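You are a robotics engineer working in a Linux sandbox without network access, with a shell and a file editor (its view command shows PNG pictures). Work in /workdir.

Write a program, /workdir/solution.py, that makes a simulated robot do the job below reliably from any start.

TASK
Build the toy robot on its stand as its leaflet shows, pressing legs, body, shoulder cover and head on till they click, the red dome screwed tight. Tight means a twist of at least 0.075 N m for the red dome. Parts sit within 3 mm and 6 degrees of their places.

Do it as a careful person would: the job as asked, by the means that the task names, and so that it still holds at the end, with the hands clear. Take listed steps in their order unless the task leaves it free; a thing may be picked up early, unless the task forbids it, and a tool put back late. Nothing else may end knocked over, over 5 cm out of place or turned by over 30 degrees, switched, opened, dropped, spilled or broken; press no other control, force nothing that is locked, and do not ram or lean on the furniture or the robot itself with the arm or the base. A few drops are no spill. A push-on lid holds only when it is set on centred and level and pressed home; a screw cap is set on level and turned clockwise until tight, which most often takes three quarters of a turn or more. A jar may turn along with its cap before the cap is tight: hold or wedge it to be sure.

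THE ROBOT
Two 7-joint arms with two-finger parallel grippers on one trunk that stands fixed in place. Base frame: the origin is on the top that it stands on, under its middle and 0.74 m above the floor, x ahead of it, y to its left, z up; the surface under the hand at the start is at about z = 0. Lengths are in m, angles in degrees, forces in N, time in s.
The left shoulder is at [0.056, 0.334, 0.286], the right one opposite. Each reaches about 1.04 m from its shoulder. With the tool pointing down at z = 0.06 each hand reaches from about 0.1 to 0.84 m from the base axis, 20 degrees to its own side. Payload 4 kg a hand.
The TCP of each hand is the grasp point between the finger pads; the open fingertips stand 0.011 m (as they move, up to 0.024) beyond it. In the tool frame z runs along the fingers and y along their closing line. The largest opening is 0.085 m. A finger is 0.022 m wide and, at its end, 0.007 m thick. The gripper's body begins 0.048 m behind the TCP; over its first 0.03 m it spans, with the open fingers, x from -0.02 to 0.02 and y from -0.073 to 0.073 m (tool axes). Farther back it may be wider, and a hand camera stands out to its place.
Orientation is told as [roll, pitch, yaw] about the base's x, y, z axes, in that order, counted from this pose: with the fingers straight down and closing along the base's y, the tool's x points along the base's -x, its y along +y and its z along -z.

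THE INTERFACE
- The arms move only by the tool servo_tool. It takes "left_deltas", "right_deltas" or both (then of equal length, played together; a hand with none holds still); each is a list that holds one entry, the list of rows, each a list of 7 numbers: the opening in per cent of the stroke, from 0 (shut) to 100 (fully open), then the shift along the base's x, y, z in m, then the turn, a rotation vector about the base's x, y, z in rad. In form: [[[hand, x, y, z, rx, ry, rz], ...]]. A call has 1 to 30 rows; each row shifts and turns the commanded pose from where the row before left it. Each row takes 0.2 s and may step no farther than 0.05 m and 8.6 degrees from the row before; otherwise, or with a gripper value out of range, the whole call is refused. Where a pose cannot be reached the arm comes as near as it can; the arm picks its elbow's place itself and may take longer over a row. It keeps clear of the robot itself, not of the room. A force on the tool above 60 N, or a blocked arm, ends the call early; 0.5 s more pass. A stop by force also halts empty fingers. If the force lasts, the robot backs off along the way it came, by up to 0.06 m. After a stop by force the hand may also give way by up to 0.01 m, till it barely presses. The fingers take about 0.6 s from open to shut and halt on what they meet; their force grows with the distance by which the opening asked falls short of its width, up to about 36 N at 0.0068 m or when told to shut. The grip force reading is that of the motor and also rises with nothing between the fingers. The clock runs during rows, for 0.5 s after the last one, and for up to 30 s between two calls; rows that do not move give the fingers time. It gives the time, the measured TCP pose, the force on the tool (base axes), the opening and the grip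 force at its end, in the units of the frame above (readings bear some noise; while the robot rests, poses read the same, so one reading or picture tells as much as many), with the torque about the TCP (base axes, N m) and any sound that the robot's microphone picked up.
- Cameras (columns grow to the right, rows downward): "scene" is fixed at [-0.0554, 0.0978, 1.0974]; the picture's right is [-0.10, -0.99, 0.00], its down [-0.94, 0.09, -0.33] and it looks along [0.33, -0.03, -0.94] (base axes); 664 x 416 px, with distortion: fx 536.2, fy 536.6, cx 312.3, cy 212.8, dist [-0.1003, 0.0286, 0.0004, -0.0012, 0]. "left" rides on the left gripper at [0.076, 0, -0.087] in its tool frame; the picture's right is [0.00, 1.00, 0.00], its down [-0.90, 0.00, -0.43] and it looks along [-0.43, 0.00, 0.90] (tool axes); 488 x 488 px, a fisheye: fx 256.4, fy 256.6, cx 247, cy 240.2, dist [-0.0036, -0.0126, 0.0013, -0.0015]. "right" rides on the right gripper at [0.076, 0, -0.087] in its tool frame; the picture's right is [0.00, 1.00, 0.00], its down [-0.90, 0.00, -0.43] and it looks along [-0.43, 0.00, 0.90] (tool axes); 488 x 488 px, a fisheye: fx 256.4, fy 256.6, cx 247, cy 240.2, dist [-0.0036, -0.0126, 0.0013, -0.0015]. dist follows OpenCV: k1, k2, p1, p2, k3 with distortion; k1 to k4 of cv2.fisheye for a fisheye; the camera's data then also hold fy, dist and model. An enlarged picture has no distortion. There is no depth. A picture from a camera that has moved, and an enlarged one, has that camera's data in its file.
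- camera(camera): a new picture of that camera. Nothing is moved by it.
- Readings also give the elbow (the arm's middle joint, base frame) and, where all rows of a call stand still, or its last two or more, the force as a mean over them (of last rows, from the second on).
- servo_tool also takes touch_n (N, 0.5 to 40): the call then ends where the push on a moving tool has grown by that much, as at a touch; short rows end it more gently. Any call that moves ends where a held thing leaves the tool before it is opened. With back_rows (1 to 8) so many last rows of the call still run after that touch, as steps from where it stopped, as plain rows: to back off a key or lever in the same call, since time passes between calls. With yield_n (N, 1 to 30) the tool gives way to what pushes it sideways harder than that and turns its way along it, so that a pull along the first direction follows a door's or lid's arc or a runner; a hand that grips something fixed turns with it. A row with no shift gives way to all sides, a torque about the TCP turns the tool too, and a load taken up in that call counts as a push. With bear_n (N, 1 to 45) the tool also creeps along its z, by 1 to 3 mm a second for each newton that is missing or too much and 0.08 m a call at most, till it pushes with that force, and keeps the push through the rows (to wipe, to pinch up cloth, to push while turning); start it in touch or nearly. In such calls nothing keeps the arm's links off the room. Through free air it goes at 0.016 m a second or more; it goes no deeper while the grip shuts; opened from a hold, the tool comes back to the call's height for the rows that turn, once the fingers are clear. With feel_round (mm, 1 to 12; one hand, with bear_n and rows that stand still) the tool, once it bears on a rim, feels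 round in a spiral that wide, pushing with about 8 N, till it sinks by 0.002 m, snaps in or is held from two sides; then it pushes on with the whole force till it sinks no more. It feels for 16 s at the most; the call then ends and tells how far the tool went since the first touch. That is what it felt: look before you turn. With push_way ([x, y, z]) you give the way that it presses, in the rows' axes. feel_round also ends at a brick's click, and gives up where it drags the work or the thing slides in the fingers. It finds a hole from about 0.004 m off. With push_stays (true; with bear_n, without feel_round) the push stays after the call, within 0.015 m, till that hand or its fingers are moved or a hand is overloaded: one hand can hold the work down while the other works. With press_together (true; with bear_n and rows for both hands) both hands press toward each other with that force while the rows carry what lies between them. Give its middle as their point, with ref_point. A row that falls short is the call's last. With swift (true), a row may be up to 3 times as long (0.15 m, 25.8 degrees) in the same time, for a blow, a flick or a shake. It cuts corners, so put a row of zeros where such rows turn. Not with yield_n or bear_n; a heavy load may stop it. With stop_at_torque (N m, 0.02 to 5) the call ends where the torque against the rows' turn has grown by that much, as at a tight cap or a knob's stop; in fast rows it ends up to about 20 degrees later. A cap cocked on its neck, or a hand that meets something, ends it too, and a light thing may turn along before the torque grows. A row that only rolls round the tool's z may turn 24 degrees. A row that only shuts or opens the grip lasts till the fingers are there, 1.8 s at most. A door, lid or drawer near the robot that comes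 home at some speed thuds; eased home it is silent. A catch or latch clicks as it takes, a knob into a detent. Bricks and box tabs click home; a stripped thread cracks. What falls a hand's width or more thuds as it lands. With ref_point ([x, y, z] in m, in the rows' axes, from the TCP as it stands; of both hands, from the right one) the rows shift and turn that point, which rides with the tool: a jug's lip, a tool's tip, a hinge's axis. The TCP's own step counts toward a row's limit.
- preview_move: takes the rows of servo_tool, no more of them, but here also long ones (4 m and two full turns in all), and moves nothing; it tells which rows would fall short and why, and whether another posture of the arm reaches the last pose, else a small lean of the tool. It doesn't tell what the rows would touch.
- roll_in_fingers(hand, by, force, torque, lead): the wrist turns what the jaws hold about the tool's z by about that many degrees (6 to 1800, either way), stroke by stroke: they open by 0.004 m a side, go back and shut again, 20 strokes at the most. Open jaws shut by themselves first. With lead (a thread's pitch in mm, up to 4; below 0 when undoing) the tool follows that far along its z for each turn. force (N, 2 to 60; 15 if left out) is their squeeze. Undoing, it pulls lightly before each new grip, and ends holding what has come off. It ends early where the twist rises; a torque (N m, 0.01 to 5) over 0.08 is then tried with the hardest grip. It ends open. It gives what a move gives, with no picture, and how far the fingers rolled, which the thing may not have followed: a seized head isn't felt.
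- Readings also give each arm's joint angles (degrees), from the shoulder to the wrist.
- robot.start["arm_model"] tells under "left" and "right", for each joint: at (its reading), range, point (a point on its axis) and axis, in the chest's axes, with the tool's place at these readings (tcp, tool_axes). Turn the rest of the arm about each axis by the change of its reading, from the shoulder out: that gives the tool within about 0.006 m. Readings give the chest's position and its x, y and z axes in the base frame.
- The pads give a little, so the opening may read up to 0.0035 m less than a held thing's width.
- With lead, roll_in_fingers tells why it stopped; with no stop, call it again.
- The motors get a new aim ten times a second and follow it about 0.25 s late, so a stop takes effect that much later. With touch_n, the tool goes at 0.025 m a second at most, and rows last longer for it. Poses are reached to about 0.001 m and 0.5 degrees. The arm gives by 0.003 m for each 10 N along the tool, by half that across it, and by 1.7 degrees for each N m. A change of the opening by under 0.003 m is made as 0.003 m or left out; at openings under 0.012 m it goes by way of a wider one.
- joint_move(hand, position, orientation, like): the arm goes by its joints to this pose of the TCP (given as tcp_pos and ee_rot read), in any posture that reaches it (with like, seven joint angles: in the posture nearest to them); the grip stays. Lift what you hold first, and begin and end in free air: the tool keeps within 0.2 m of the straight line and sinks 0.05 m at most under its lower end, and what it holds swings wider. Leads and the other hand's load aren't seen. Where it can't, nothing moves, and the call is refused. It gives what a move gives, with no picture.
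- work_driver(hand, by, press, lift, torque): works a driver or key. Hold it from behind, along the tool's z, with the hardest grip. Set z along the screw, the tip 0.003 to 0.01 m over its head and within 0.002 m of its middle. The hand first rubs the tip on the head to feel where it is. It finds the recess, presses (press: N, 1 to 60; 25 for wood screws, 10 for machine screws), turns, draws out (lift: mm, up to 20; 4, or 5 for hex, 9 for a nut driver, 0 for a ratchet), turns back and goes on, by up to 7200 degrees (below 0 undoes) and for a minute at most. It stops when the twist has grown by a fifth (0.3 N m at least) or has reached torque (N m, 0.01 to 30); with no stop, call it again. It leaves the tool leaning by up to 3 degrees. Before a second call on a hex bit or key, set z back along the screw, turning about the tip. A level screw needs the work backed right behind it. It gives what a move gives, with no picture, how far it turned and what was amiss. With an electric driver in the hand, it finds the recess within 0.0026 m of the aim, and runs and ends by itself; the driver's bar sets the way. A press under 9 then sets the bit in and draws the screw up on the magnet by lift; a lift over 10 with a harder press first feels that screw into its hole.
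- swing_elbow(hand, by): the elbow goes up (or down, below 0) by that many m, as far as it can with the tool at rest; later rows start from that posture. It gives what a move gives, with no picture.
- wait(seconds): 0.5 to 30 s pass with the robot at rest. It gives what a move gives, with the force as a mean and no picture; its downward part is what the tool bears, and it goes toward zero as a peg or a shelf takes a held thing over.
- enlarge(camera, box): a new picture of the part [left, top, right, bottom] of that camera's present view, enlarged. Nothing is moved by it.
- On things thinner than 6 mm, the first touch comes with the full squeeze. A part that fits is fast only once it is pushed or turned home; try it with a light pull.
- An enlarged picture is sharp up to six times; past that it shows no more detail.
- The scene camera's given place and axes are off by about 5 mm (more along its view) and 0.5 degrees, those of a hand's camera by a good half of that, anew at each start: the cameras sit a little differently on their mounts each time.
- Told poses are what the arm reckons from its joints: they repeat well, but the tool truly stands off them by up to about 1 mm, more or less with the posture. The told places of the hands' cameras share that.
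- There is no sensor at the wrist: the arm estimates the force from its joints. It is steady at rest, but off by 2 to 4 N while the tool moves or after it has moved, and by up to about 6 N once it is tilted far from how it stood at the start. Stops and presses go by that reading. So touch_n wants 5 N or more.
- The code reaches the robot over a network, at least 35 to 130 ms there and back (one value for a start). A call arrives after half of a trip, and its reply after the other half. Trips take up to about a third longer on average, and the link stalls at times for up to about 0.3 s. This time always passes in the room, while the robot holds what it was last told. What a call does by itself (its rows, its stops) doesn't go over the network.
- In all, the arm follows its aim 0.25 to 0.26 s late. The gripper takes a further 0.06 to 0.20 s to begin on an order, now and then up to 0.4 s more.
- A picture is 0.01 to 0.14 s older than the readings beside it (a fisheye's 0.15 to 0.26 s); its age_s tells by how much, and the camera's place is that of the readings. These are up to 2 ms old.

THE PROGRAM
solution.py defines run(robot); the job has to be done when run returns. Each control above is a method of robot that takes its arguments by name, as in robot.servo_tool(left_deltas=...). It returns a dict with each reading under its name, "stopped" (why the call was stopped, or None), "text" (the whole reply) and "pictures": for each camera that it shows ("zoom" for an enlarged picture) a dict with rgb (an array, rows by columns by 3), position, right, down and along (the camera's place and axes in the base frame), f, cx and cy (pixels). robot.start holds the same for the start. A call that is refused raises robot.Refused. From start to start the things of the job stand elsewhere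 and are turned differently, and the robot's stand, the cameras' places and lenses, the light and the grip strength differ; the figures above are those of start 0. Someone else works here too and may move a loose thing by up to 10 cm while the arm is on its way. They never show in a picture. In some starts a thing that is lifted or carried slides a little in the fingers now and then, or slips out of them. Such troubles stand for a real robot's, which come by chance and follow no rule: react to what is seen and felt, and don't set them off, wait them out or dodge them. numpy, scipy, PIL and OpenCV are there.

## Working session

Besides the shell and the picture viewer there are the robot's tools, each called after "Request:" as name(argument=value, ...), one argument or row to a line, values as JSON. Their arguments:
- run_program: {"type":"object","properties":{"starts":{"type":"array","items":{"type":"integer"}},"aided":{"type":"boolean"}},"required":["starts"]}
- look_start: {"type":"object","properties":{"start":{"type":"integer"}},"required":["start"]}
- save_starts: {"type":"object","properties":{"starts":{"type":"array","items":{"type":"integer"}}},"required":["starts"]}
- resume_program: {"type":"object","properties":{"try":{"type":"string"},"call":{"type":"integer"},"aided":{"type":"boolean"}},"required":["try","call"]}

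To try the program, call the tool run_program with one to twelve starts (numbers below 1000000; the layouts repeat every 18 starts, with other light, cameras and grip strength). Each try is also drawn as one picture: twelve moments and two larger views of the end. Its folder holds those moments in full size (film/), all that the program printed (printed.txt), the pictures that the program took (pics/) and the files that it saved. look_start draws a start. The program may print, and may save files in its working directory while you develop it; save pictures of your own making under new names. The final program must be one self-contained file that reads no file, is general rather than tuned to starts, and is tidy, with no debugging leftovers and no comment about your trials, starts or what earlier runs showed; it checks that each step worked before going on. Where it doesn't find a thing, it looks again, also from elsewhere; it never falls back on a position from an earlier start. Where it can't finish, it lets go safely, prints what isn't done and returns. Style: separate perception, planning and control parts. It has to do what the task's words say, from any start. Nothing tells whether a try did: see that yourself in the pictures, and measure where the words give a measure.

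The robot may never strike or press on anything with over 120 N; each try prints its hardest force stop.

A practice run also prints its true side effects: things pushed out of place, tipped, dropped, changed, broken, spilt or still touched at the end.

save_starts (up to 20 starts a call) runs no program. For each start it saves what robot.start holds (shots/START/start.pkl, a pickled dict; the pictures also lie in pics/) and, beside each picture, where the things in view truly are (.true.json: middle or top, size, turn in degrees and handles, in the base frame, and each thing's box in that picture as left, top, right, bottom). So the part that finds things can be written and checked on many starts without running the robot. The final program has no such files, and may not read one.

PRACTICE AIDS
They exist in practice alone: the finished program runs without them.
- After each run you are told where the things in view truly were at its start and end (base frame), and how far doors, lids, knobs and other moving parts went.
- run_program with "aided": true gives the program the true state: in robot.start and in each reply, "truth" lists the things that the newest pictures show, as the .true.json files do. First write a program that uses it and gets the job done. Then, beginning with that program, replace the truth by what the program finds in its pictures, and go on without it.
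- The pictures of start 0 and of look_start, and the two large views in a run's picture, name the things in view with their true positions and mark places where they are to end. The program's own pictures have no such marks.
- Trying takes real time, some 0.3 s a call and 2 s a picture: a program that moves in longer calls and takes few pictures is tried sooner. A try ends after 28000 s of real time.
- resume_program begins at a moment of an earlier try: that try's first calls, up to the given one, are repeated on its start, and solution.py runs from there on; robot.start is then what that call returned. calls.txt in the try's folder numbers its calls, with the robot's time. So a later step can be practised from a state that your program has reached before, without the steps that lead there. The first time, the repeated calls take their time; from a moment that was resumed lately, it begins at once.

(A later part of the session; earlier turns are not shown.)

```bash
cd /workdir/dev; cat f_hand.py g_crew.py h_build.py
```

```text
# ======================================================================================================================
# Control: one arm with its gripper and camera
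# ======================================================================================================================

class Setback(Exception):
    """A step did not go as planned."""


class Hand:
    """Sends the calls for one arm; the newest readings are shared by both."""

    def __init__(self, robot, side, readings):
        self.robot, self.side, self.readings = robot, side, readings
        self.chain = Chain(robot.start['arm_model'][side], robot.start['chest position'])
        self.lens, self.mount = robot.start['pictures'][side], Mount()
        self.opening, self.load, self.hold = STROKE, None, np.eye(4)

    def call(self, control, **arguments):
        reply = control(**arguments)
        self.readings.update(reply)
        if self.load:
            self.load.pose = self.tool @ inverse(self.hold)
        return reply

    def reading(self, name):
        return np.array(self.readings[f'{self.side}_{name}'], float)

    @property
    def posture(self):
        return np.radians(self.reading('joint angles'))

    @property
    def tool(self):
        R = Rotation.from_euler('xyz', self.reading('ee_rot'), degrees=True).as_matrix()
        return pose(R @ TOOL_DOWN, self.reading('tcp_pos'))

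    @property
    def width(self):
        return float(self.reading('width'))

    @property
    def boxes(self):
        """The hand and its load in the tool frame."""
        load = self.load.shape.boxes.at(inverse(self.hold)) if self.load else NOTHING
        return Boxes.join([hand_boxes(self.width), load])

    def rest(self):
        return self.call(self.robot.wait, seconds=0.5)

    def play(self, steps, **options):
        """Plays rows of shifts and turns with the present opening."""
        rows = [[float(np.clip(100 * self.opening / STROKE, 0, 100))] + [float(v) for v in step] for step in steps]
        for first in range(0, len(rows), 30):
            reply = self.call(self.robot.servo_tool, **{self.side + '_deltas': [rows[first:first + 30]]}, **options)
            if reply['stopped']:
                break
        return reply

    def glide(self, goal, pace=0.03, **options):
        """Goes straight to a tool pose, by at most the pace in each row."""
        tool = self.tool
        shift, spin = goal[:3, 3] - tool[:3, 3], rotvec(goal[:3, :3] @ tool[:3, :3].T)
        count = int(max(np.linalg.norm(shift) / pace, np.linalg.norm(spin) / 0.12)) + 1
        return self.play([np.r_[shift, spin] / count] * count, **options)

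    def settle(self, goal):
        """Brings the tool as exactly to a pose as it can."""
        for _ in range(3):
            if self.glide(goal)['stopped']:
                raise Setback(f'the {self.side} hand was stopped on its way')
            tool = self.tool
            if np.linalg.norm((goal - tool)[:3, 3]) < 0.15 * MM and angle(inverse(goal) @ tool) < 0.15:
                break

    def set_opening(self, opening):
        self.opening = opening
        return self.play([np.zeros(6)])

    def swing(self, posture):
        """Goes by the joints to a posture; tells whether the arm took about that one."""
        goal = self.chain.forward(posture[None])[2][0]
        turned = Rotation.from_matrix(goal[:3, :3] @ TOOL_DOWN).as_euler('xyz', degrees=True)
        try:
            reply = self.call(self.robot.joint_move, hand=self.side, position=goal[:3, 3].tolist(),
                              orientation=turned.tolist(), like=np.degrees(posture).tolist())
        except self.robot.Refused:
            note('REFUSED', np.degrees(self.posture).round(), np.degrees(posture).round())
            return False
        if reply['stopped']:
            raise Setback(f'the {self.side} arm was stopped on its way')
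        if np.abs(self.posture - posture).max() > np.radians(20):
            note('POSTURE OFF', np.degrees(self.posture).round(), np.degrees(posture).round())
        return np.abs(self.posture - posture).max() < np.radians(20)

    def lens_box(self, low, high):
        """The box in the fisheye picture that is enlarged to this window of the image plane."""
        corners = np.array([[(x, y) for x in (low[0], high[0])] for y in (low[1], high[1])])
        radius = np.maximum(np.linalg.norm(corners, axis=-1, keepdims=True), 1e-9)
        bend = np.arctan(radius)
        bend = bend * (1 + sum(k * bend ** (2 * n + 2) for n, k in enumerate(self.lens['dist'])))
        u, v = np.moveaxis(corners / radius * bend * self.lens['f'] + (self.lens['cx'], self.lens['cy']), -1, 0)
        box = np.round([u[:, 0].max() - 1, v[0].max() - 1, u[:, 1].min() + 1, v[1].min() + 1])
        return np.clip(box, 0, self.lens['rgb'].shape[0]).astype(int).tolist()

    def photograph(self, middle, half, tiles=1):
        """A view of a square window of the image plane, put together from tiles by tiles enlarged pictures."""
        corner, side, pictures = np.array(middle) - half, 2 * half / tiles, []
        for place in itertools.product(range(tiles), repeat=2):
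            box = self.lens_box(corner + side * (np.array(place) - 0.02), corner + side * (np.array(place) + 1.02))
            pictures.append(self.call(self.robot.enlarge, camera=self.side, box=box)['pictures']['zoom'])
        hand = Boxes.join([finger_boxes(self.width), PALM[:2]]).grown(1.5 * MM)
        return View(stitch(pictures, corner, 2 * half) if tiles > 1 else pictures[0], self.mount, hand.at(self.tool))

    def look_at(self, points):
        """A view that takes in the points."""
        self.rest()
        local = (carry(inverse(self.tool), points) - CAMERA_PLACE) @ CAMERA_AXES
        plane = np.clip(local[:, :2] / np.maximum(local[:, 2:], 0.01), -0.9, 0.9)
        half = min(max(np.ptp(plane, axis=0).max() / 2 + 0.06, 0.17), 0.8)
        return self.photograph((plane.min(0) + plane.max(0)) / 2, half, 1 + int(half > 0.5))


class Crew:
    """Moves the two arms clear of everything; one is parked while the other works."""

    def __init__(self, robot, bench):
        readings = dict(robot.start)
        self.bench, self.hands = bench, {side: Hand(robot, side, readings) for side in PARKING}
        chains = {side: hand.chain for side, hand in self.hands.items()}
        self.arms, self.active = {side: Arm(side, chains) for side in chains}, None

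    def other(self, hand):
        return next(other for other in self.hands.values() if other is not hand)

    def obstacles(self, hand):
        other = self.other(hand)
        return Boxes.join([self.bench.obstacles(hand.load), other.chain.boxes(other.posture)])

    def engage(self, side):
        """The hand of this side, once the other one is out of its way."""
        hand = self.hands[side]
        if self.active != side:
            self.park(self.other(hand))
            self.active = side
        return hand

    def park(self, hand):
        if not self.reach(hand, PARKING[hand.side]):
            raise Setback(f'the {hand.side} arm finds no way out')

    def reach(self, hand, tool):
        """Brings the tool to a pose in free air, in an easy posture; tells whether there was a way."""
        obstacles = self.obstacles(hand)
        _, postures, awkward = hand.chain.postures(tool[None])
        costs = 2 * awkward + 0.3 * np.abs(postures - hand.posture).max(1)
        usable = hand.chain.room(postures, obstacles, hand.boxes) > 0.015
        return any(self.travel(hand, q) for q in postures[usable][np.argsort(costs[usable])][:3])

    def travel(self, hand, posture):
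        """Goes to a posture by the joints; tells whether there was a way."""
        for attempt in range(4):
            if np.abs(hand.posture - posture).max() < 0.005:
                return True
            router = Router(hand.chain, self.obstacles(hand), hand.boxes, [hand.posture, posture], attempt)
            way = router.route(roundabout=attempt > 1)
            if way is None:
                return False
            if all(map(hand.swing, [q for a, b in zip([hand.posture] + way, way) for q in router.pieces(a, b)])):
                return True
        return False

    def can_glide(self, hand, goal):
        """Whether the straight way to a tool pose is within reach and well clear."""
        way = hand.chain.follow(hand.posture, shifted(goal, np.linspace(0.8, 0, 5)[:, None] * (hand.tool - goal)[:3, 3]))
        if way is None:
            return False
        gaps = hand.chain.room(way, self.obstacles(hand), hand.boxes)
        return gaps.min() > min(gaps[0] - 0.001, 0.012)


class Scout:
    """Takes the pictures from which the bench is kept up to date."""

    ROWS = {'right': ((0.0, 0.22, (0.05, -0.15, -0.35)), (180.0, 0.42, (-0.42, -0.22, -0.02))),
            'left': ((0.0, 0.22, (0.85, 0.65, 0.45, 0.25)), (180.0, 0.42, (0.15, 0.35, 0.55, 0.75, 0.92)))}

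    def __init__(self, crew):
        self.crew, self.bench, self.random = crew, crew.bench, np.random.default_rng(1)

    def overhead(self, side, x, y, yaw):
        """A list with a wide view from high above this spot, or an empty one if it is out of reach."""
        hand = self.crew.engage(side)
        for ahead, spin in itertools.product((0.0, 0.04, -0.04), (0, 25, -25)):
            R = turn(EZ, yaw + spin) @ turn(EY, 7.0) @ TOOL_DOWN
            if self.crew.reach(hand, pose(R, (x + ahead, y, 0.36) - R @ CAMERA_PLACE)):
                hand.rest()
                return [hand.photograph((0, -0.33), 0.66, 2)]
        return []

    def sweep(self, low=-1.0, high=1.0, shift=0.0):
        """Wide views of the table between two values of y."""
        return [view for side, rows in self.ROWS.items() for yaw, x, ys in rows for y in ys if low < y < high
                for view in self.overhead(side, x + shift / 3, y + shift, yaw)]

    def survey(self):
        """Finds everything on the table, and where the cameras sit on their mounts."""
        bench, views = self.bench, self.sweep()
        for hand in self.crew.hands.values():
            hand.mount.cast = colour_cast([view for view in views if view.mount is hand.mount])
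        for attempt in range(4):
            views += self.sweep(shift=0.08) if attempt == 2 else []
            things = find_boards(views, self.random)
            if len(things) == 2:
                low, high = np.sort([board.middle for board in things], 0)
                things += seek('stand', views, low - 0.2 * EX, high + 0.2 * EX, things, self.random)
            if len(things) == 3 and things[2].share > 0.3:
                break
        else:
            raise Setback('the stand and the boards were not found')
        calibrate(things, views, np.geomspace(0.002, 0.0004, 4))
        bench.things, stand = things, things[2]
        bench.low, bench.high = np.array([0.02, low[1] - 0.24]), np.array([0.53, high[1] + 0.24])
        for kind, count in COUNTS.items():
            bench.things += seek(kind, views, bench.low, bench.high, bench.things, self.random, count)
        bench.cloths = find_cloths(views, bench.low, bench.high, bench.things)
        self.find_leaflet(stand.middle[1])
        close = self.views_of(stand, heading(stand.pose[:3, 1]))
        stand.become(reconsider(stand, close, bench.others(stand)))
        other = self.crew.other(self.crew.hands[self.crew.active])
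        sample_part = min(bench.of_kind('hip') + bench.of_kind('cover') + bench.of_kind('head') + [stand],
                          key=lambda thing: np.linalg.norm(thing.middle[:2] - other.chain.shoulder[:2] - (0.3, 0)))
        close += self.views_of(sample_part, 0.0, [other.side])
        calibrate([thing for thing in bench.things if sure(thing) or thing.kind in FURNISHINGS], views + close,
                  np.geomspace(0.0015, 0.0004, 4))
        hook('survey', self, views, close)

    def find_leaflet(self, y):
        """Looks ahead for the leaflet, which leans behind the work."""
        hand, views = self.crew.engage('left'), []
        for x, aside in ((0.26, 0.12), (0.26, -0.08)):
            R = turn(EY, -22.0) @ TOOL_DOWN
            if any(self.crew.reach(hand, pose(R, (x + ahead, y + aside, 0.36) - R @ CAMERA_PLACE)) for ahead in (0, 0.04)):
                hand.rest()
                views.append(hand.photograph((0, -0.2), 0.75, 2))
        rest, yaw, spread = FURNISHINGS['leaflet']
        spots = self.random.uniform((0.42, y - 0.15, 0), (0.56, y + 0.25, 0), (40000, 3))
        T = pose(turn(EZ, yaw + self.random.uniform(-spread, spread, len(spots))), spots) @ rest
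        self.bench.things += best_fits('leaflet', T, views, self.bench.things, self.random, 1, 60)
        hook('leaflet', self, views)

    def views_of(self, thing, bearing, sides=None):
        """Close views of a thing from this bearing and from the opposite one, by the hand that is best placed."""
        crew, obstacles, views = self.crew, self.bench.obstacles(thing), []
        distance = max(0.17, 1.05 * thing.shape.size)

        def viewpoint(side, turned):
            return crew.arms[side].viewpoint(thing, bearing + turned, distance, Boxes.join([obstacles, thing.boxes]),
                                             obstacles, crew.hands[side].posture)

        costs = {side: [viewpoint(side, turned)[0] for turned in (0, 180)] for side in sides or crew.hands}
        side = min(costs, key=lambda side: np.minimum(costs[side], 9).sum() + 2.0 * (side != crew.active))
        hand = crew.engage(side)
        hand.set_opening(STROKE)
        for turned in 180 * np.argsort(costs[side]):
            posture = viewpoint(side, turned)[1]
            if posture is not None and crew.travel(hand, posture):
                views.append(hand.look_at(thing.middle + 1.1 * (thing.hull - thing.middle)))
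        return views

    def examine(self, part):
        """Makes sure how a loose part lies, and looks for it if it is not there; tells whether it was found."""
        for attempt in range(4):
            axis = part.pose[:3, 2 if abs(part.pose[2, 1]) > 0.7 else 1]
            views, others = self.views_of(part, heading(axis) + 30 * (attempt % 2)), self.bench.others(part)
            found = reconsider(part, views, others) if views else Thing(part.kind, part.pose, 0.0)
            hook('examine', self, part, found, views)
            part.become(found)
            if sure(part):
                return True
            if attempt < 3:
                self.search(part, attempt)
        return False

    def search(self, part, effort):
        """Looks for a part round where it was, or with more effort all over the table."""
        bench, (x, y, _) = self.bench, part.middle
        if effort == 0:
            side = 'left' if y > 0 else 'right'
            views = self.overhead(side, max(x - 0.08, 0.15), y, 0.0) + self.overhead(side, min(x + 0.1, 0.44), y, 180.0)
            low, high = np.maximum((x - 0.17, y - 0.17), bench.low - 0.05), np.minimum((x + 0.17, y + 0.17), bench.high + 0.05)
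        else:
            low, high = bench.low - 0.05, bench.high + 0.05
            views = self.sweep(low[1] - 0.05, high[1] + 0.05, 0.07 * (effort - 1))
        for found in seek(part.kind, views, low, high, bench.others(part), self.random) if views else []:
            note('search', part.kind, effort, found.middle, found.share)
            part.become(found)


# ======================================================================================================================
# Control: taking parts and fitting them
# ======================================================================================================================

class Builder:
    """Puts the toy together step by step."""

    def __init__(self, robot):
        self.robot, self.bench = robot, Bench()
        self.crew = Crew(robot, self.bench)
        self.scout, self.fitted = Scout(self.crew), {kind: [] for kind in LEAFLET}

    def build(self):
        if not self.bench.things:
            self.scout.survey()
        self.fitted['stand'] = self.bench.of_kind('stand')
        for kind, joint in LEAFLET.items():
            while len(self.fitted[kind]) < COUNTS[kind]:
                hook('step', self, kind)
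                self.fit_one(kind, joint)

    def fit_one(self, kind, joint):
        bench, crew = self.bench, self.crew
        seats = [seat for seat in seats_on(kind, joint, self.fitted[joint.host])
                 if not seat.taken(kind, bench, *bench.others(*self.fitted[kind]))]
        part = max((thing for thing in bench.of_kind(kind) if thing not in self.fitted[kind]), key=lambda t: t.share)
        for attempt in range(6):
            if not self.scout.examine(part):
                raise Setback(f'a {kind} was not found')
            itinerary = Itinerary(bench, list(crew.arms.values()), part, seats, REGRASP + attempt)
            pick = itinerary.pick({side: hand.posture for side, hand in crew.hands.items()}, crew.active)
            if pick is None:
                raise Setback(f'the {kind} cannot be gripped')
            hand = self.take(part, pick, itinerary.grasps.widths[pick.grasp])
            placing = itinerary.placing(pick.arm, pick.grasp, hand.hold, hand.posture)
            if placing is None or not crew.travel(hand, placing.posture):
                raise Setback(f'the {kind} cannot be put anywhere')
            hook('placing', self, hand, placing)
            if placing.seat is None:
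                self.put_down(hand, placing)
            else:
                self.insert(hand, placing)
            if placing.seat in seats:
                part.pose = part.shape.likest(part.pose, placing.seat.pose)
                self.fitted[kind].append(part)
                return
        raise Setback(f'the {kind} could not be fitted')

    def take(self, part, pick, width):
        """Grips a part and lifts it."""
        hand = self.crew.engage(pick.arm.side)
        part.pose = pick.pose
        if not self.crew.travel(hand, pick.posture):
            raise Setback(f'there is no way to the {part.kind}')
        views = self.side_views(hand, part.hull) + [hand.look_at(part.hull)]
        found = refit(part, views, self.bench.others(part), belief(0.001, 0.7))
        hook('take', self, part, found, views, pick, width)
        part.become(found)
        tool = part.pose @ pick.hold
        hand.opening = width + PLAY
        hand.settle(shifted(tool, -0.6 * STANDOFF * tool[:3, 2]))
        if hand.glide(tool, 0.005, touch_n=8)['stopped']:
            raise Setback(f'the fingers met something at the {part.kind}')
        hand.set_opening(0.0)
        note('gripped', hand.width, width, hand.reading('finger_force'))
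        if not -0.005 < hand.width - width < 0.002:
            raise Setback(f'the grip on the {part.kind} is wrong')
        hand.load, hand.hold = part, pick.hold
        hand.glide(shifted(hand.tool, STANDOFF * EZ), 0.01)
        self.check_hold(hand, hand.look_at(part.hull))
        return hand

    def check_hold(self, hand, view):
        found = in_fingers(hand.load, hand.tool, view, self.bench.others(hand.load))
        hook('hold', self, hand, found, view)
        hand.load.become(found)
        hand.hold = inverse(found.pose) @ hand.tool

    def let_go(self, hand):
        """Opens the fingers a little and draws the hand back."""
        hand.load = None
        hand.set_opening(min(hand.width + PLAY, STROKE))
        tool = hand.tool
        hand.glide(shifted(tool, -STANDOFF * tool[:3, 2]), 0.012)

    def put_down(self, hand, placing):
        part = hand.load
        self.check_hold(hand, hand.look_at(part.hull))
        tool = placing.pose @ hand.hold
        hand.settle(shifted(tool, 0.006 * EZ))
        reply = hand.glide(shifted(tool, -0.001 * EZ), 0.001, touch_n=5)
        note('put down', reply['stopped'], (hand.tool - tool)[:3, 3] / MM, hand.reading('contact_force'))
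        self.let_go(hand)
        part.pose = placing.pose

    def side_views(self, hand, points):
        """Views of the points from a little to each side, with the tool turned as it is."""
        tool, views = hand.tool, []
        back, aside = -tool[:3, 0] * (1 - EZ), tool[:3, 1] * (1 - EZ)
        for side in SIDES:
            shifts = [0.035 * (back + side * aside), 0.035 * side * aside, 0.03 * (side * aside + EZ), 0.03 * back]
            goal = next((goal for goal in shifted(tool, shifts) if self.crew.can_glide(hand, goal)), None)
            if goal is not None:
                hand.glide(goal)
                views.append(hand.look_at(points))
        hand.glide(tool)
        return views

    def insert(self, hand, placing):
        part, seat, joint = hand.load, placing.seat, placing.seat.joint
        turned = inverse(seat.pose) @ placing.pose
        around_seat = carry(seat.pose, [joint.peg])[0] + Boxes.spanning((-0.04, 0.04, -0.04, 0.04, -0.01, 0.02)).corners()
        views = self.side_views(hand, around_seat)
        self.check_hold(hand, hand.look_at(part.hull))
        for host in seat.hosts:
            found = refit(host, views, self.bench.others(host, part), belief(0.001, (0.2, 0.2, 1.0)))
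            hook('host', self, host, found, views)
            host.become(found)
        hand.settle(shifted(seat.pose @ turned @ hand.hold, (joint.entry + 0.005) * EZ))
        view = hand.look_at(np.concatenate([part.hull, around_seat]))
        self.check_hold(hand, view)
        for host in seat.hosts:
            found = refit(host, views + [view], self.bench.others(host, part), belief(0.001, (0.2, 0.2, 1.0)), 0.001)
            hook('host', self, host, found, [view])
            host.become(found)
        home = seat.pose @ turned @ hand.hold
        self.feel_in(hand, home, joint, placing.drop, unit(carry(seat.pose, [joint.peg])[0] + joint.entry * EZ - view.eye))
        if part.kind == 'dome':
            self.screw(hand, home)
        elif joint.clicks or (hand.tool - home)[2, 3] > placing.drop + 0.001:
            reply = hand.play(np.zeros((10, 6)), bear_n=30 if joint.clicks else 14, push_way=[0, 0, -1])
            note('press', reply['stopped'], (hand.tool - home)[:3, 3] / MM, hand.reading('contact_force'))
        self.let_go(hand)
        part.pose = seat.pose @ turned
        views = self.side_views(hand, part.hull) + [hand.look_at(part.hull)]
        found = refit(part, views, self.bench.others(part), belief(0.002, 2.0), 0.004)
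        hook('seated', self, part, found, views)

    def screw(self, hand, home):
        for _ in range(2):
            reply = hand.call(self.robot.roll_in_fingers, hand=hand.side, by=900, force=15, torque=0.11, lead=2.0)
            note('screw', (hand.tool - home)[:3, 3] / MM, [line for line in reply['text'].split('\n') if not line.startswith(('left', 'right', 'chest', 'truth'))])

    def feel_in(self, hand, home, joint, drop, sight):
        """Lowers the part onto its seat, hopping about on the rim till it goes in; the doubt lies along the sight."""
        along = unit(sight * (1 - EZ))
        rim, centre = joint.entry, np.zeros(3)
        for ahead, aside in HOPS:
            tool = shifted(home, centre + MM * (ahead * along + aside * np.cross(EZ, along)))
            hand.settle(shifted(tool, (rim + 0.002) * EZ))
            reply = hand.glide(shifted(tool, (drop - 0.003 * (drop == 0)) * EZ), 0.001, touch_n=6)
            height = (hand.tool - home)[2, 3]
            note('probe', ahead, aside, bool(reply['stopped']), (hand.tool - home)[:3, 3] / MM, 'entry', joint.entry / MM, 'sight', sight, hand.reading('contact_force'))
            if height < joint.entry - 0.003 or joint is LEAFLET['dome']:
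                return
            rim = height
        raise Setback(f'the {hand.load.kind} does not go in')


HOPS = [(0, 0), (0.8, 0), (-0.8, 0), (0.4, 0.7), (-0.4, -0.7), (-0.4, 0.7), (0.4, -0.7), (1.6, 0), (-1.6, 0),
        (1.2, 0.7), (-1.2, -0.7), (-1.2, 0.7), (1.2, -0.7), (2.4, 0), (-2.4, 0), (0, 1.4), (0, -1.4)]


def run(robot):
    try:
        Builder(robot).build()
    except Setback as setback:
        print('Not finished:', setback)
```

```bash
cd /workdir/dev; cat /tmp/g.py; cat dv.py; cat x_hooks.py; cat mk.sh; ls ../runs; ls ../runs/012_start0 | head -80 | tr '\n' ' '
```

```text
exec(open('/workdir/dev/dv.py').read())
b,fitted,s=state('012_start0')
part=min(b.of_kind('arm'),key=lambda t:t.middle[1]); part.pose=snapshot('012_start0',109)[1][0].pose
seats=seats_on('arm',LEAFLET['arm'],fitted['body'])
it=Itinerary(b,arms,part,seats,5); post={k:np.radians(S0[k+'_joint angles']) for k in chains}
for x in it.goals+it.stops: print(x.seat and x.seat.joint.host, x.poses[0,0,:3,3],x.poses[0,0,2,:3], x.leaving.min((1,2)), x.taking.min((1,2)), x.onward)
start = Berth(part.shape, part.pose, it.obstacles, arms)
for x in it.goals+it.stops: print((start.taking+x.leaving+x.onward).min((1,2)))
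pk=it.pick(post,'left'); print(pk.arm.side,np.degrees(pk.posture).round())
pl=it.placing(pk.arm,pk.grasp,pk.hold,pk.posture); print(np.degrees(pl.posture).round(), pl.seat)
import os; os.environ['OMP_NUM_THREADS']=os.environ['OPENBLAS_NUM_THREADS']='1'
exec(open('/workdir/dev/devfit.py').read()); cv2.setNumThreads(1)
import glob
S0=pickle.load(open('/workdir/shots/0/start.pkl','rb'))
chains={s:Chain(S0['arm_model'][s],S0['chest position']) for s in ('left','right')}; arms=[Arm(s,chains) for s in chains]
def rundir(r): return sorted(glob.glob(f'/workdir/runs/*{r}'))[-1]
def state(r,n=None):
    fs=sorted(glob.glob(rundir(r)+'/state_*.pkl'),key=lambda f:int(f.split('_')[-1][:-4])); s=pickle.load(open(fs[n] if n is not None and n<20 else fs[-1] if n is None else rundir(r)+f'/state_{n}.pkl','rb'))
    b=Bench(); b.things=[Thing(*x) for x in s['things']]; b.cloths=Boxes(*s['cloths']); b.low,b.high=s['low'],s['high']
    return b,{k:[b.things[i] for i in v] for k,v in s['fitted'].items()},s
def snapshot(r,n):
    d=pickle.load(open(glob.glob(rundir(r)+f'/v{n:03d}_*.pkl')[0],'rb')); vs=[]; ms={}
    for o in d['views']:
        m=ms.setdefault(o['offset'].tobytes(),Mount()); m.offset,m.cast,m.doubt=o['offset'],o['cast'],0.0005
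        v=View(dict(rgb=cv2.imdecode(o['rgb'],1),right=o['told'][:3,0],down=o['told'][:3,1],along=o['told'][:3,2],position=o['told'][:3,3],f=o['f'],cx=o['centre'][0],cy=o['centre'][1]),m,Boxes(*o['hand'])); v.sag=o['sag']; vs.append(v)
    return vs,[Thing(*x) for x in d['things']],[Thing(*x) for x in d['others']],d['truth']
def showsnaps(r,ns,cols=4,size=400,overlay=True):
    ims=[]
    for n in ns:
        vs,ts,os_,_=snapshot(r,n)
        for v in vs: ims.append(label(cv2.resize(draw(v,[(t.shape,t.pose) for t in ts]*overlay,boxes_of(os_)),(size,size),interpolation=cv2.INTER_AREA),f'{n} {ts[0].kind if ts else ""}'))
    grid(ims,cols)
if __name__=='__main__' and len(sys.argv)>2 and sys.argv[0].endswith('dv.py'):
    showsnaps(sys.argv[1],[int(x) for x in sys.argv[2].split(',')],*[int(x) for x in sys.argv[3:]])


# ---- development only
import pickle, time, os, traceback
np.set_printoptions(precision=2, suppress=True, linewidth=200)
cv2.setNumThreads(1)
DEV = dict(calls=0, n=0, t=0.0, truth=[])
def note(*a): print(f"[{DEV['calls']} {DEV['t']:.0f}s]", *a, flush=True)
_call = Hand.call
def counted(self, control, **a):
    r = _call(self, control, **a); DEV['calls'] += 1; DEV['t'] = r.get('t', DEV['t'])
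    if r.get('truth'): DEV['truth'] = r['truth']
    if 'heard' in r['text']: note('SOUND', [l for l in r['text'].split('\n') if 'heard' in l], r.get('heard'))
    if r.get('stopped') and 'touch_n' not in a: note('STOPPED', r['stopped'])
    return r
Hand.call = counted
def raw(v): return dict(rgb=cv2.imencode('.png', v.rgb)[1], told=v.told, f=v.f, centre=v.centre, offset=v.mount.offset, cast=v.mount.cast, sag=v.sag, hand=(v.hand.frames, v.hand.halves))
def snap(tag, views, things, others=()):
    DEV['n'] += 1
    pickle.dump(dict(views=[raw(v) for v in views], things=[(t.kind, t.pose) for t in things], others=[(t.kind, t.pose) for t in others], truth=DEV['truth']), open(f"v{DEV['n']:03d}_{tag}.pkl", 'wb'))
    return DEV['n']
def delta(a, b, axes=np.eye(3)):
    s = step_between(a.pose, b.pose, a.middle); return f'{s[:3] @ axes * 1000} {np.degrees(s[3:] @ axes)} share {b.share:.2f}'
def offtruth(t):
    c = [x for x in DEV['truth'] if t.kind in x['name']]
    if not c: return ''
    x = min(c, key=lambda x: np.linalg.norm(t.middle - x['centre'])); return f" truth-est {(np.array(x['centre']) - t.middle) * 1000} tilt {x['tilt']} yaw {x['yaw']}"
def hook(what, s, *a):
    b = s.bench
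    if what == 'survey':
        note('survey', snap('survey', a[0] + a[1], b.things), ' '.join(f'{t.kind[:4]}:{t.share * 100:.0f}' for t in b.things), *[np.r_[h.mount.offset[:3, 3] * 1000, np.degrees(rotvec(h.mount.offset[:3, :3]))] for h in s.crew.hands.values()])
    elif what == 'leaflet':
        note('leaflet', snap('leaflet', a[0], b.of_kind('leaflet')), [(t.pose[:3, 3].round(3), t.share) for t in b.of_kind('leaflet')])
    elif what == 'step':
        note('=====', a[0], f'cpu {time.process_time():.0f}')
        pickle.dump(dict(things=[(t.kind, t.pose, t.share) for t in b.things], cloths=(b.cloths.frames, b.cloths.halves), low=b.low, high=b.high, active=s.crew.active, n=DEV['n'], calls=DEV['calls'],
                         fitted={k: [b.things.index(t) for t in v] for k, v in s.fitted.items()}, hands={k: (h.mount.offset, h.mount.cast, h.opening, h.lens) for k, h in s.crew.hands.items()}), open(f"state_{DEV['calls']}.pkl", 'wb'))
    elif what in ('examine', 'take', 'host', 'seated'):
        part, found, views = a[:3]
        extra = f" {a[3].arm.side} tilt {slant(-(a[3].pose @ a[3].hold)[:3, 2]):.0f} w {a[4] * 1000:.0f}" if what == 'take' else ''
        note(what, part.kind, snap(what, views, [found], b.others(part)), len(views), delta(part, found) + offtruth(found) + extra)
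    elif what == 'hold':
        hand, found, view = a
        note(what, found.kind, snap(what, [view], [found], b.others(hand.load)), delta(hand.load, found, hand.tool[:3, :3]) + offtruth(found))
    elif what == 'placing':
        note(what, 'table' if a[1].seat is None else a[1].seat.joint.host, a[1].pose[:3, 3] * 1000, f'drop {a[1].drop * 1000:.0f} tilt {slant(-a[0].tool[:3, 2]):.0f}')
_init = Builder.__init__
def resumed(self, robot):
    if not RESUME: return _init(self, robot)
    s = pickle.load(open(RESUME, 'rb'))
    robot.start.setdefault('arm_model', pickle.load(open('/workdir/shots/0/start.pkl', 'rb'))['arm_model'])
    robot.start['pictures'] = {k: v[3] for k, v in s['hands'].items()}
    _init(self, robot); b = self.bench
    b.things = [Thing(*x) for x in s['things']]; b.cloths = Boxes(*s['cloths']); b.low, b.high = s['low'], s['high']
    self.crew.active, DEV['n'], DEV['calls'] = s['active'], s['n'], s['calls']
    self.fitted = {k: [b.things[i] for i in v] for k, v in s['fitted'].items()}
    for k, h in self.crew.hands.items(): h.mount.offset, h.mount.cast, h.opening = s['hands'][k][:3]; h.mount.doubt = 0.0005
Builder.__init__ = resumed
#!/bin/bash
# mk.sh [state file to resume from] [extra dev file]
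cd /workdir/dev
cat a_geometry.py b_shapes.py b_models.py c_fit.py c_search.py c_track.py d_kinematics.py e_grasps.py e_plan.py f_hand.py g_crew.py h_build.py x_hooks.py $2 > ../solution.py
echo "RESUME = '$1'" >> ../solution.py
python3 -m pyflakes ../solution.py 2>/dev/null | grep -v "imported but unused"; python3 -c "compile(open('/workdir/solution.py').read(),'s','exec')"
002_start16
003_start0
004_start0
005_start7
006_start0
007_start10
007_start2
008_start0
008_start1
008_start2
008_start3
008_start4
008_start5
009_start24
009_start25
009_start26
009_start27
009_start28
009_start29
009_start30
009_start31
009_start32
009_start33
009_start34
009_start35
010_start0
011_start0
012_start0
calls.txt film film.png pics printed.txt solution.py state_274.pkl state_369.pkl state_426.pkl state_504.pkl state_563.pkl state_624.pkl state_774.pkl state_834.pkl v027_examine.pkl v028_take.pkl v029_hold.pkl v030_hold.pkl v031_examine.pkl v032_take.pkl v033_hold.pkl v034_hold.pkl v035_host.pkl v036_hold.pkl v037_host.pkl v038_seated.pkl v039_examine.pkl v040_take.pkl v041_hold.pkl v042_hold.pkl v043_host.pkl v044_host.pkl v045_hold.pkl v046_host.pkl v047_host.pkl v048_seated.pkl v049_examine.pkl v050_take.pkl v051_hold.pkl v052_hold.pkl v053_host.pkl v054_hold.pkl v055_host.pkl v056_seated.pkl v057_examine.pkl v058_take.pkl v059_hold.pkl v060_hold.pkl v061_host.pkl v062_hold.pkl v063_host.pkl v064_seated.pkl v065_examine.pkl v066_take.pkl v067_hold.pkl v068_hold.pkl v069_host.pkl v070_hold.pkl v071_host.pkl v072_seated.pkl v073_examine.pkl v074_take.pkl v075_hold.pkl v076_hold.pkl v077_host.pkl v078_hold.pkl v079_host.pkl v080_seated.pkl v081_examine.pkl v082_take.pkl v083_hold.pkl v084_hold.pkl v085_host.pkl v086_hold.pkl v087_host.pkl v088_seated.pkl v089_examine.pkl v090_take.pkl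 v091_hold.pkl v092_hold.pkl 
```

View /workdir/runs/012_start0/film.png

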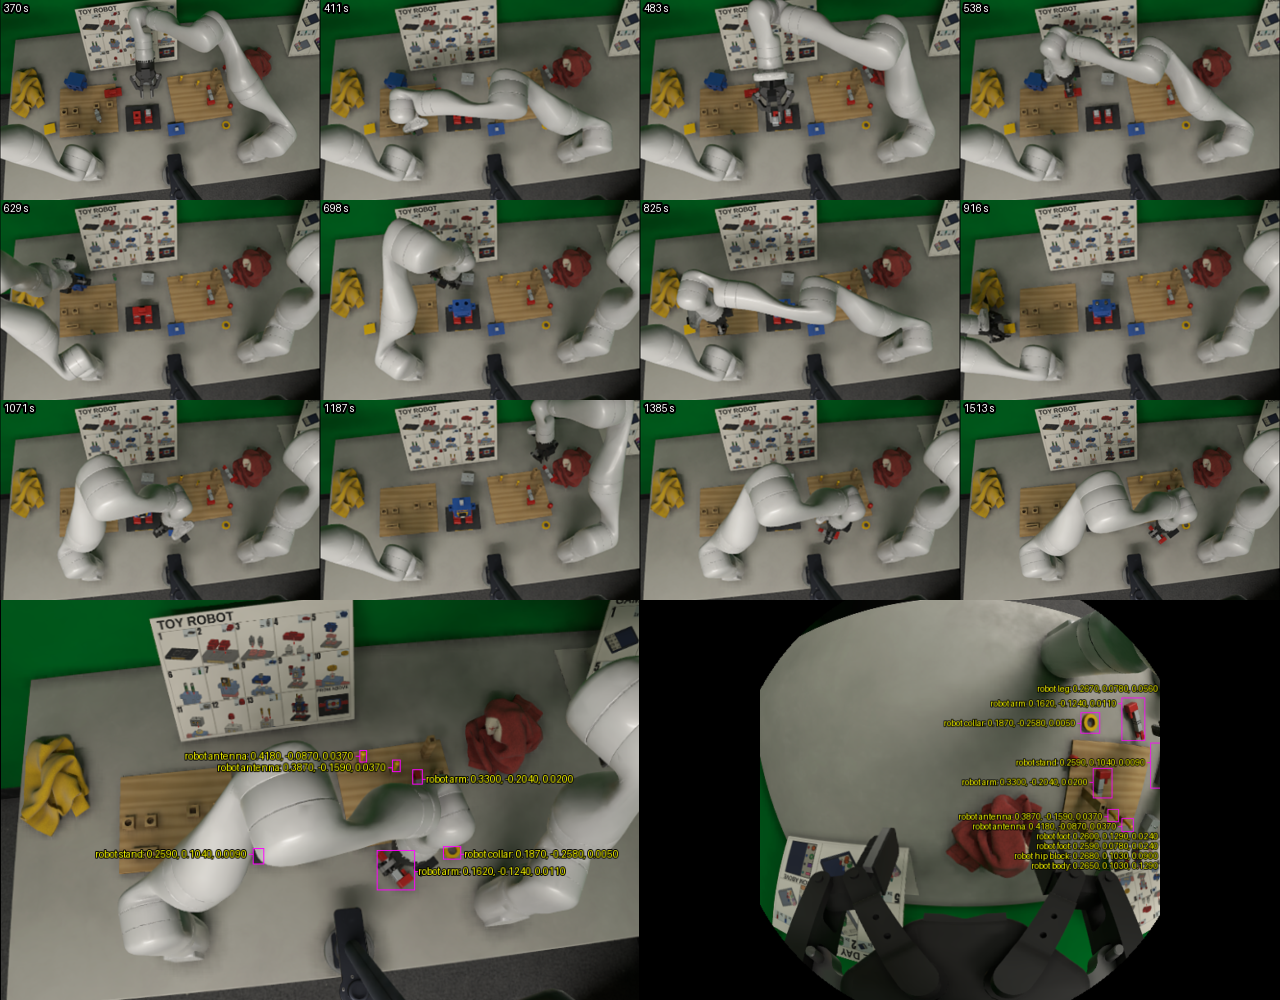

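```bash
cd /workdir/dev; python3 /tmp/g.py
```

```text
body [0.27 0.17 0.07] [0. 0. 1.] [0.65 0.48] [2.81 2.61] 0.0
body [0.27 0.04 0.07] [0. 0. 1.] [0.48 0.48] [2.61 2.61] 0.0
post board [ 0.34 -0.23  0.01] [0. 0. 1.] [0.  0.2] [2.08 2.4 ] 8.090614683060082
post board [ 0.34 -0.26  0.01] [0. 0. 1.] [0.   0.17] [2.08 2.4 ] 8.208776574985318
post board [ 0.42 -0.22  0.01] [0. 0. 1.] [0. 0.] [2.08 2.08] 8.090614683060082
post board [ 0.42 -0.26  0.01] [0. 0. 1.] [0.04 0.  ] [2.3  2.08] 8.090614683060082
None [0.06 0.   0.01] [1.   0.   0.04] [0.3] [1.78] 17.874932095496998
None [-0.    0.06  0.01] [ 0.    1.   -0.02] [0.3] [2.06] 12.021705590589221
None [-0.   -0.06  0.01] [ 0.   -1.   -0.02] [0.3] [1.98] 12.36322609447938
[6.74  inf]
[inf inf]
[inf inf]
[inf inf]
[inf inf]
[inf inf]
[inf inf]
[14.09 14.09]
[inf inf]
left [56. 37.  0. 92. -3. 49. 37.]
[  75.   35.   -0.  108.    1.   38. -137.] None
```

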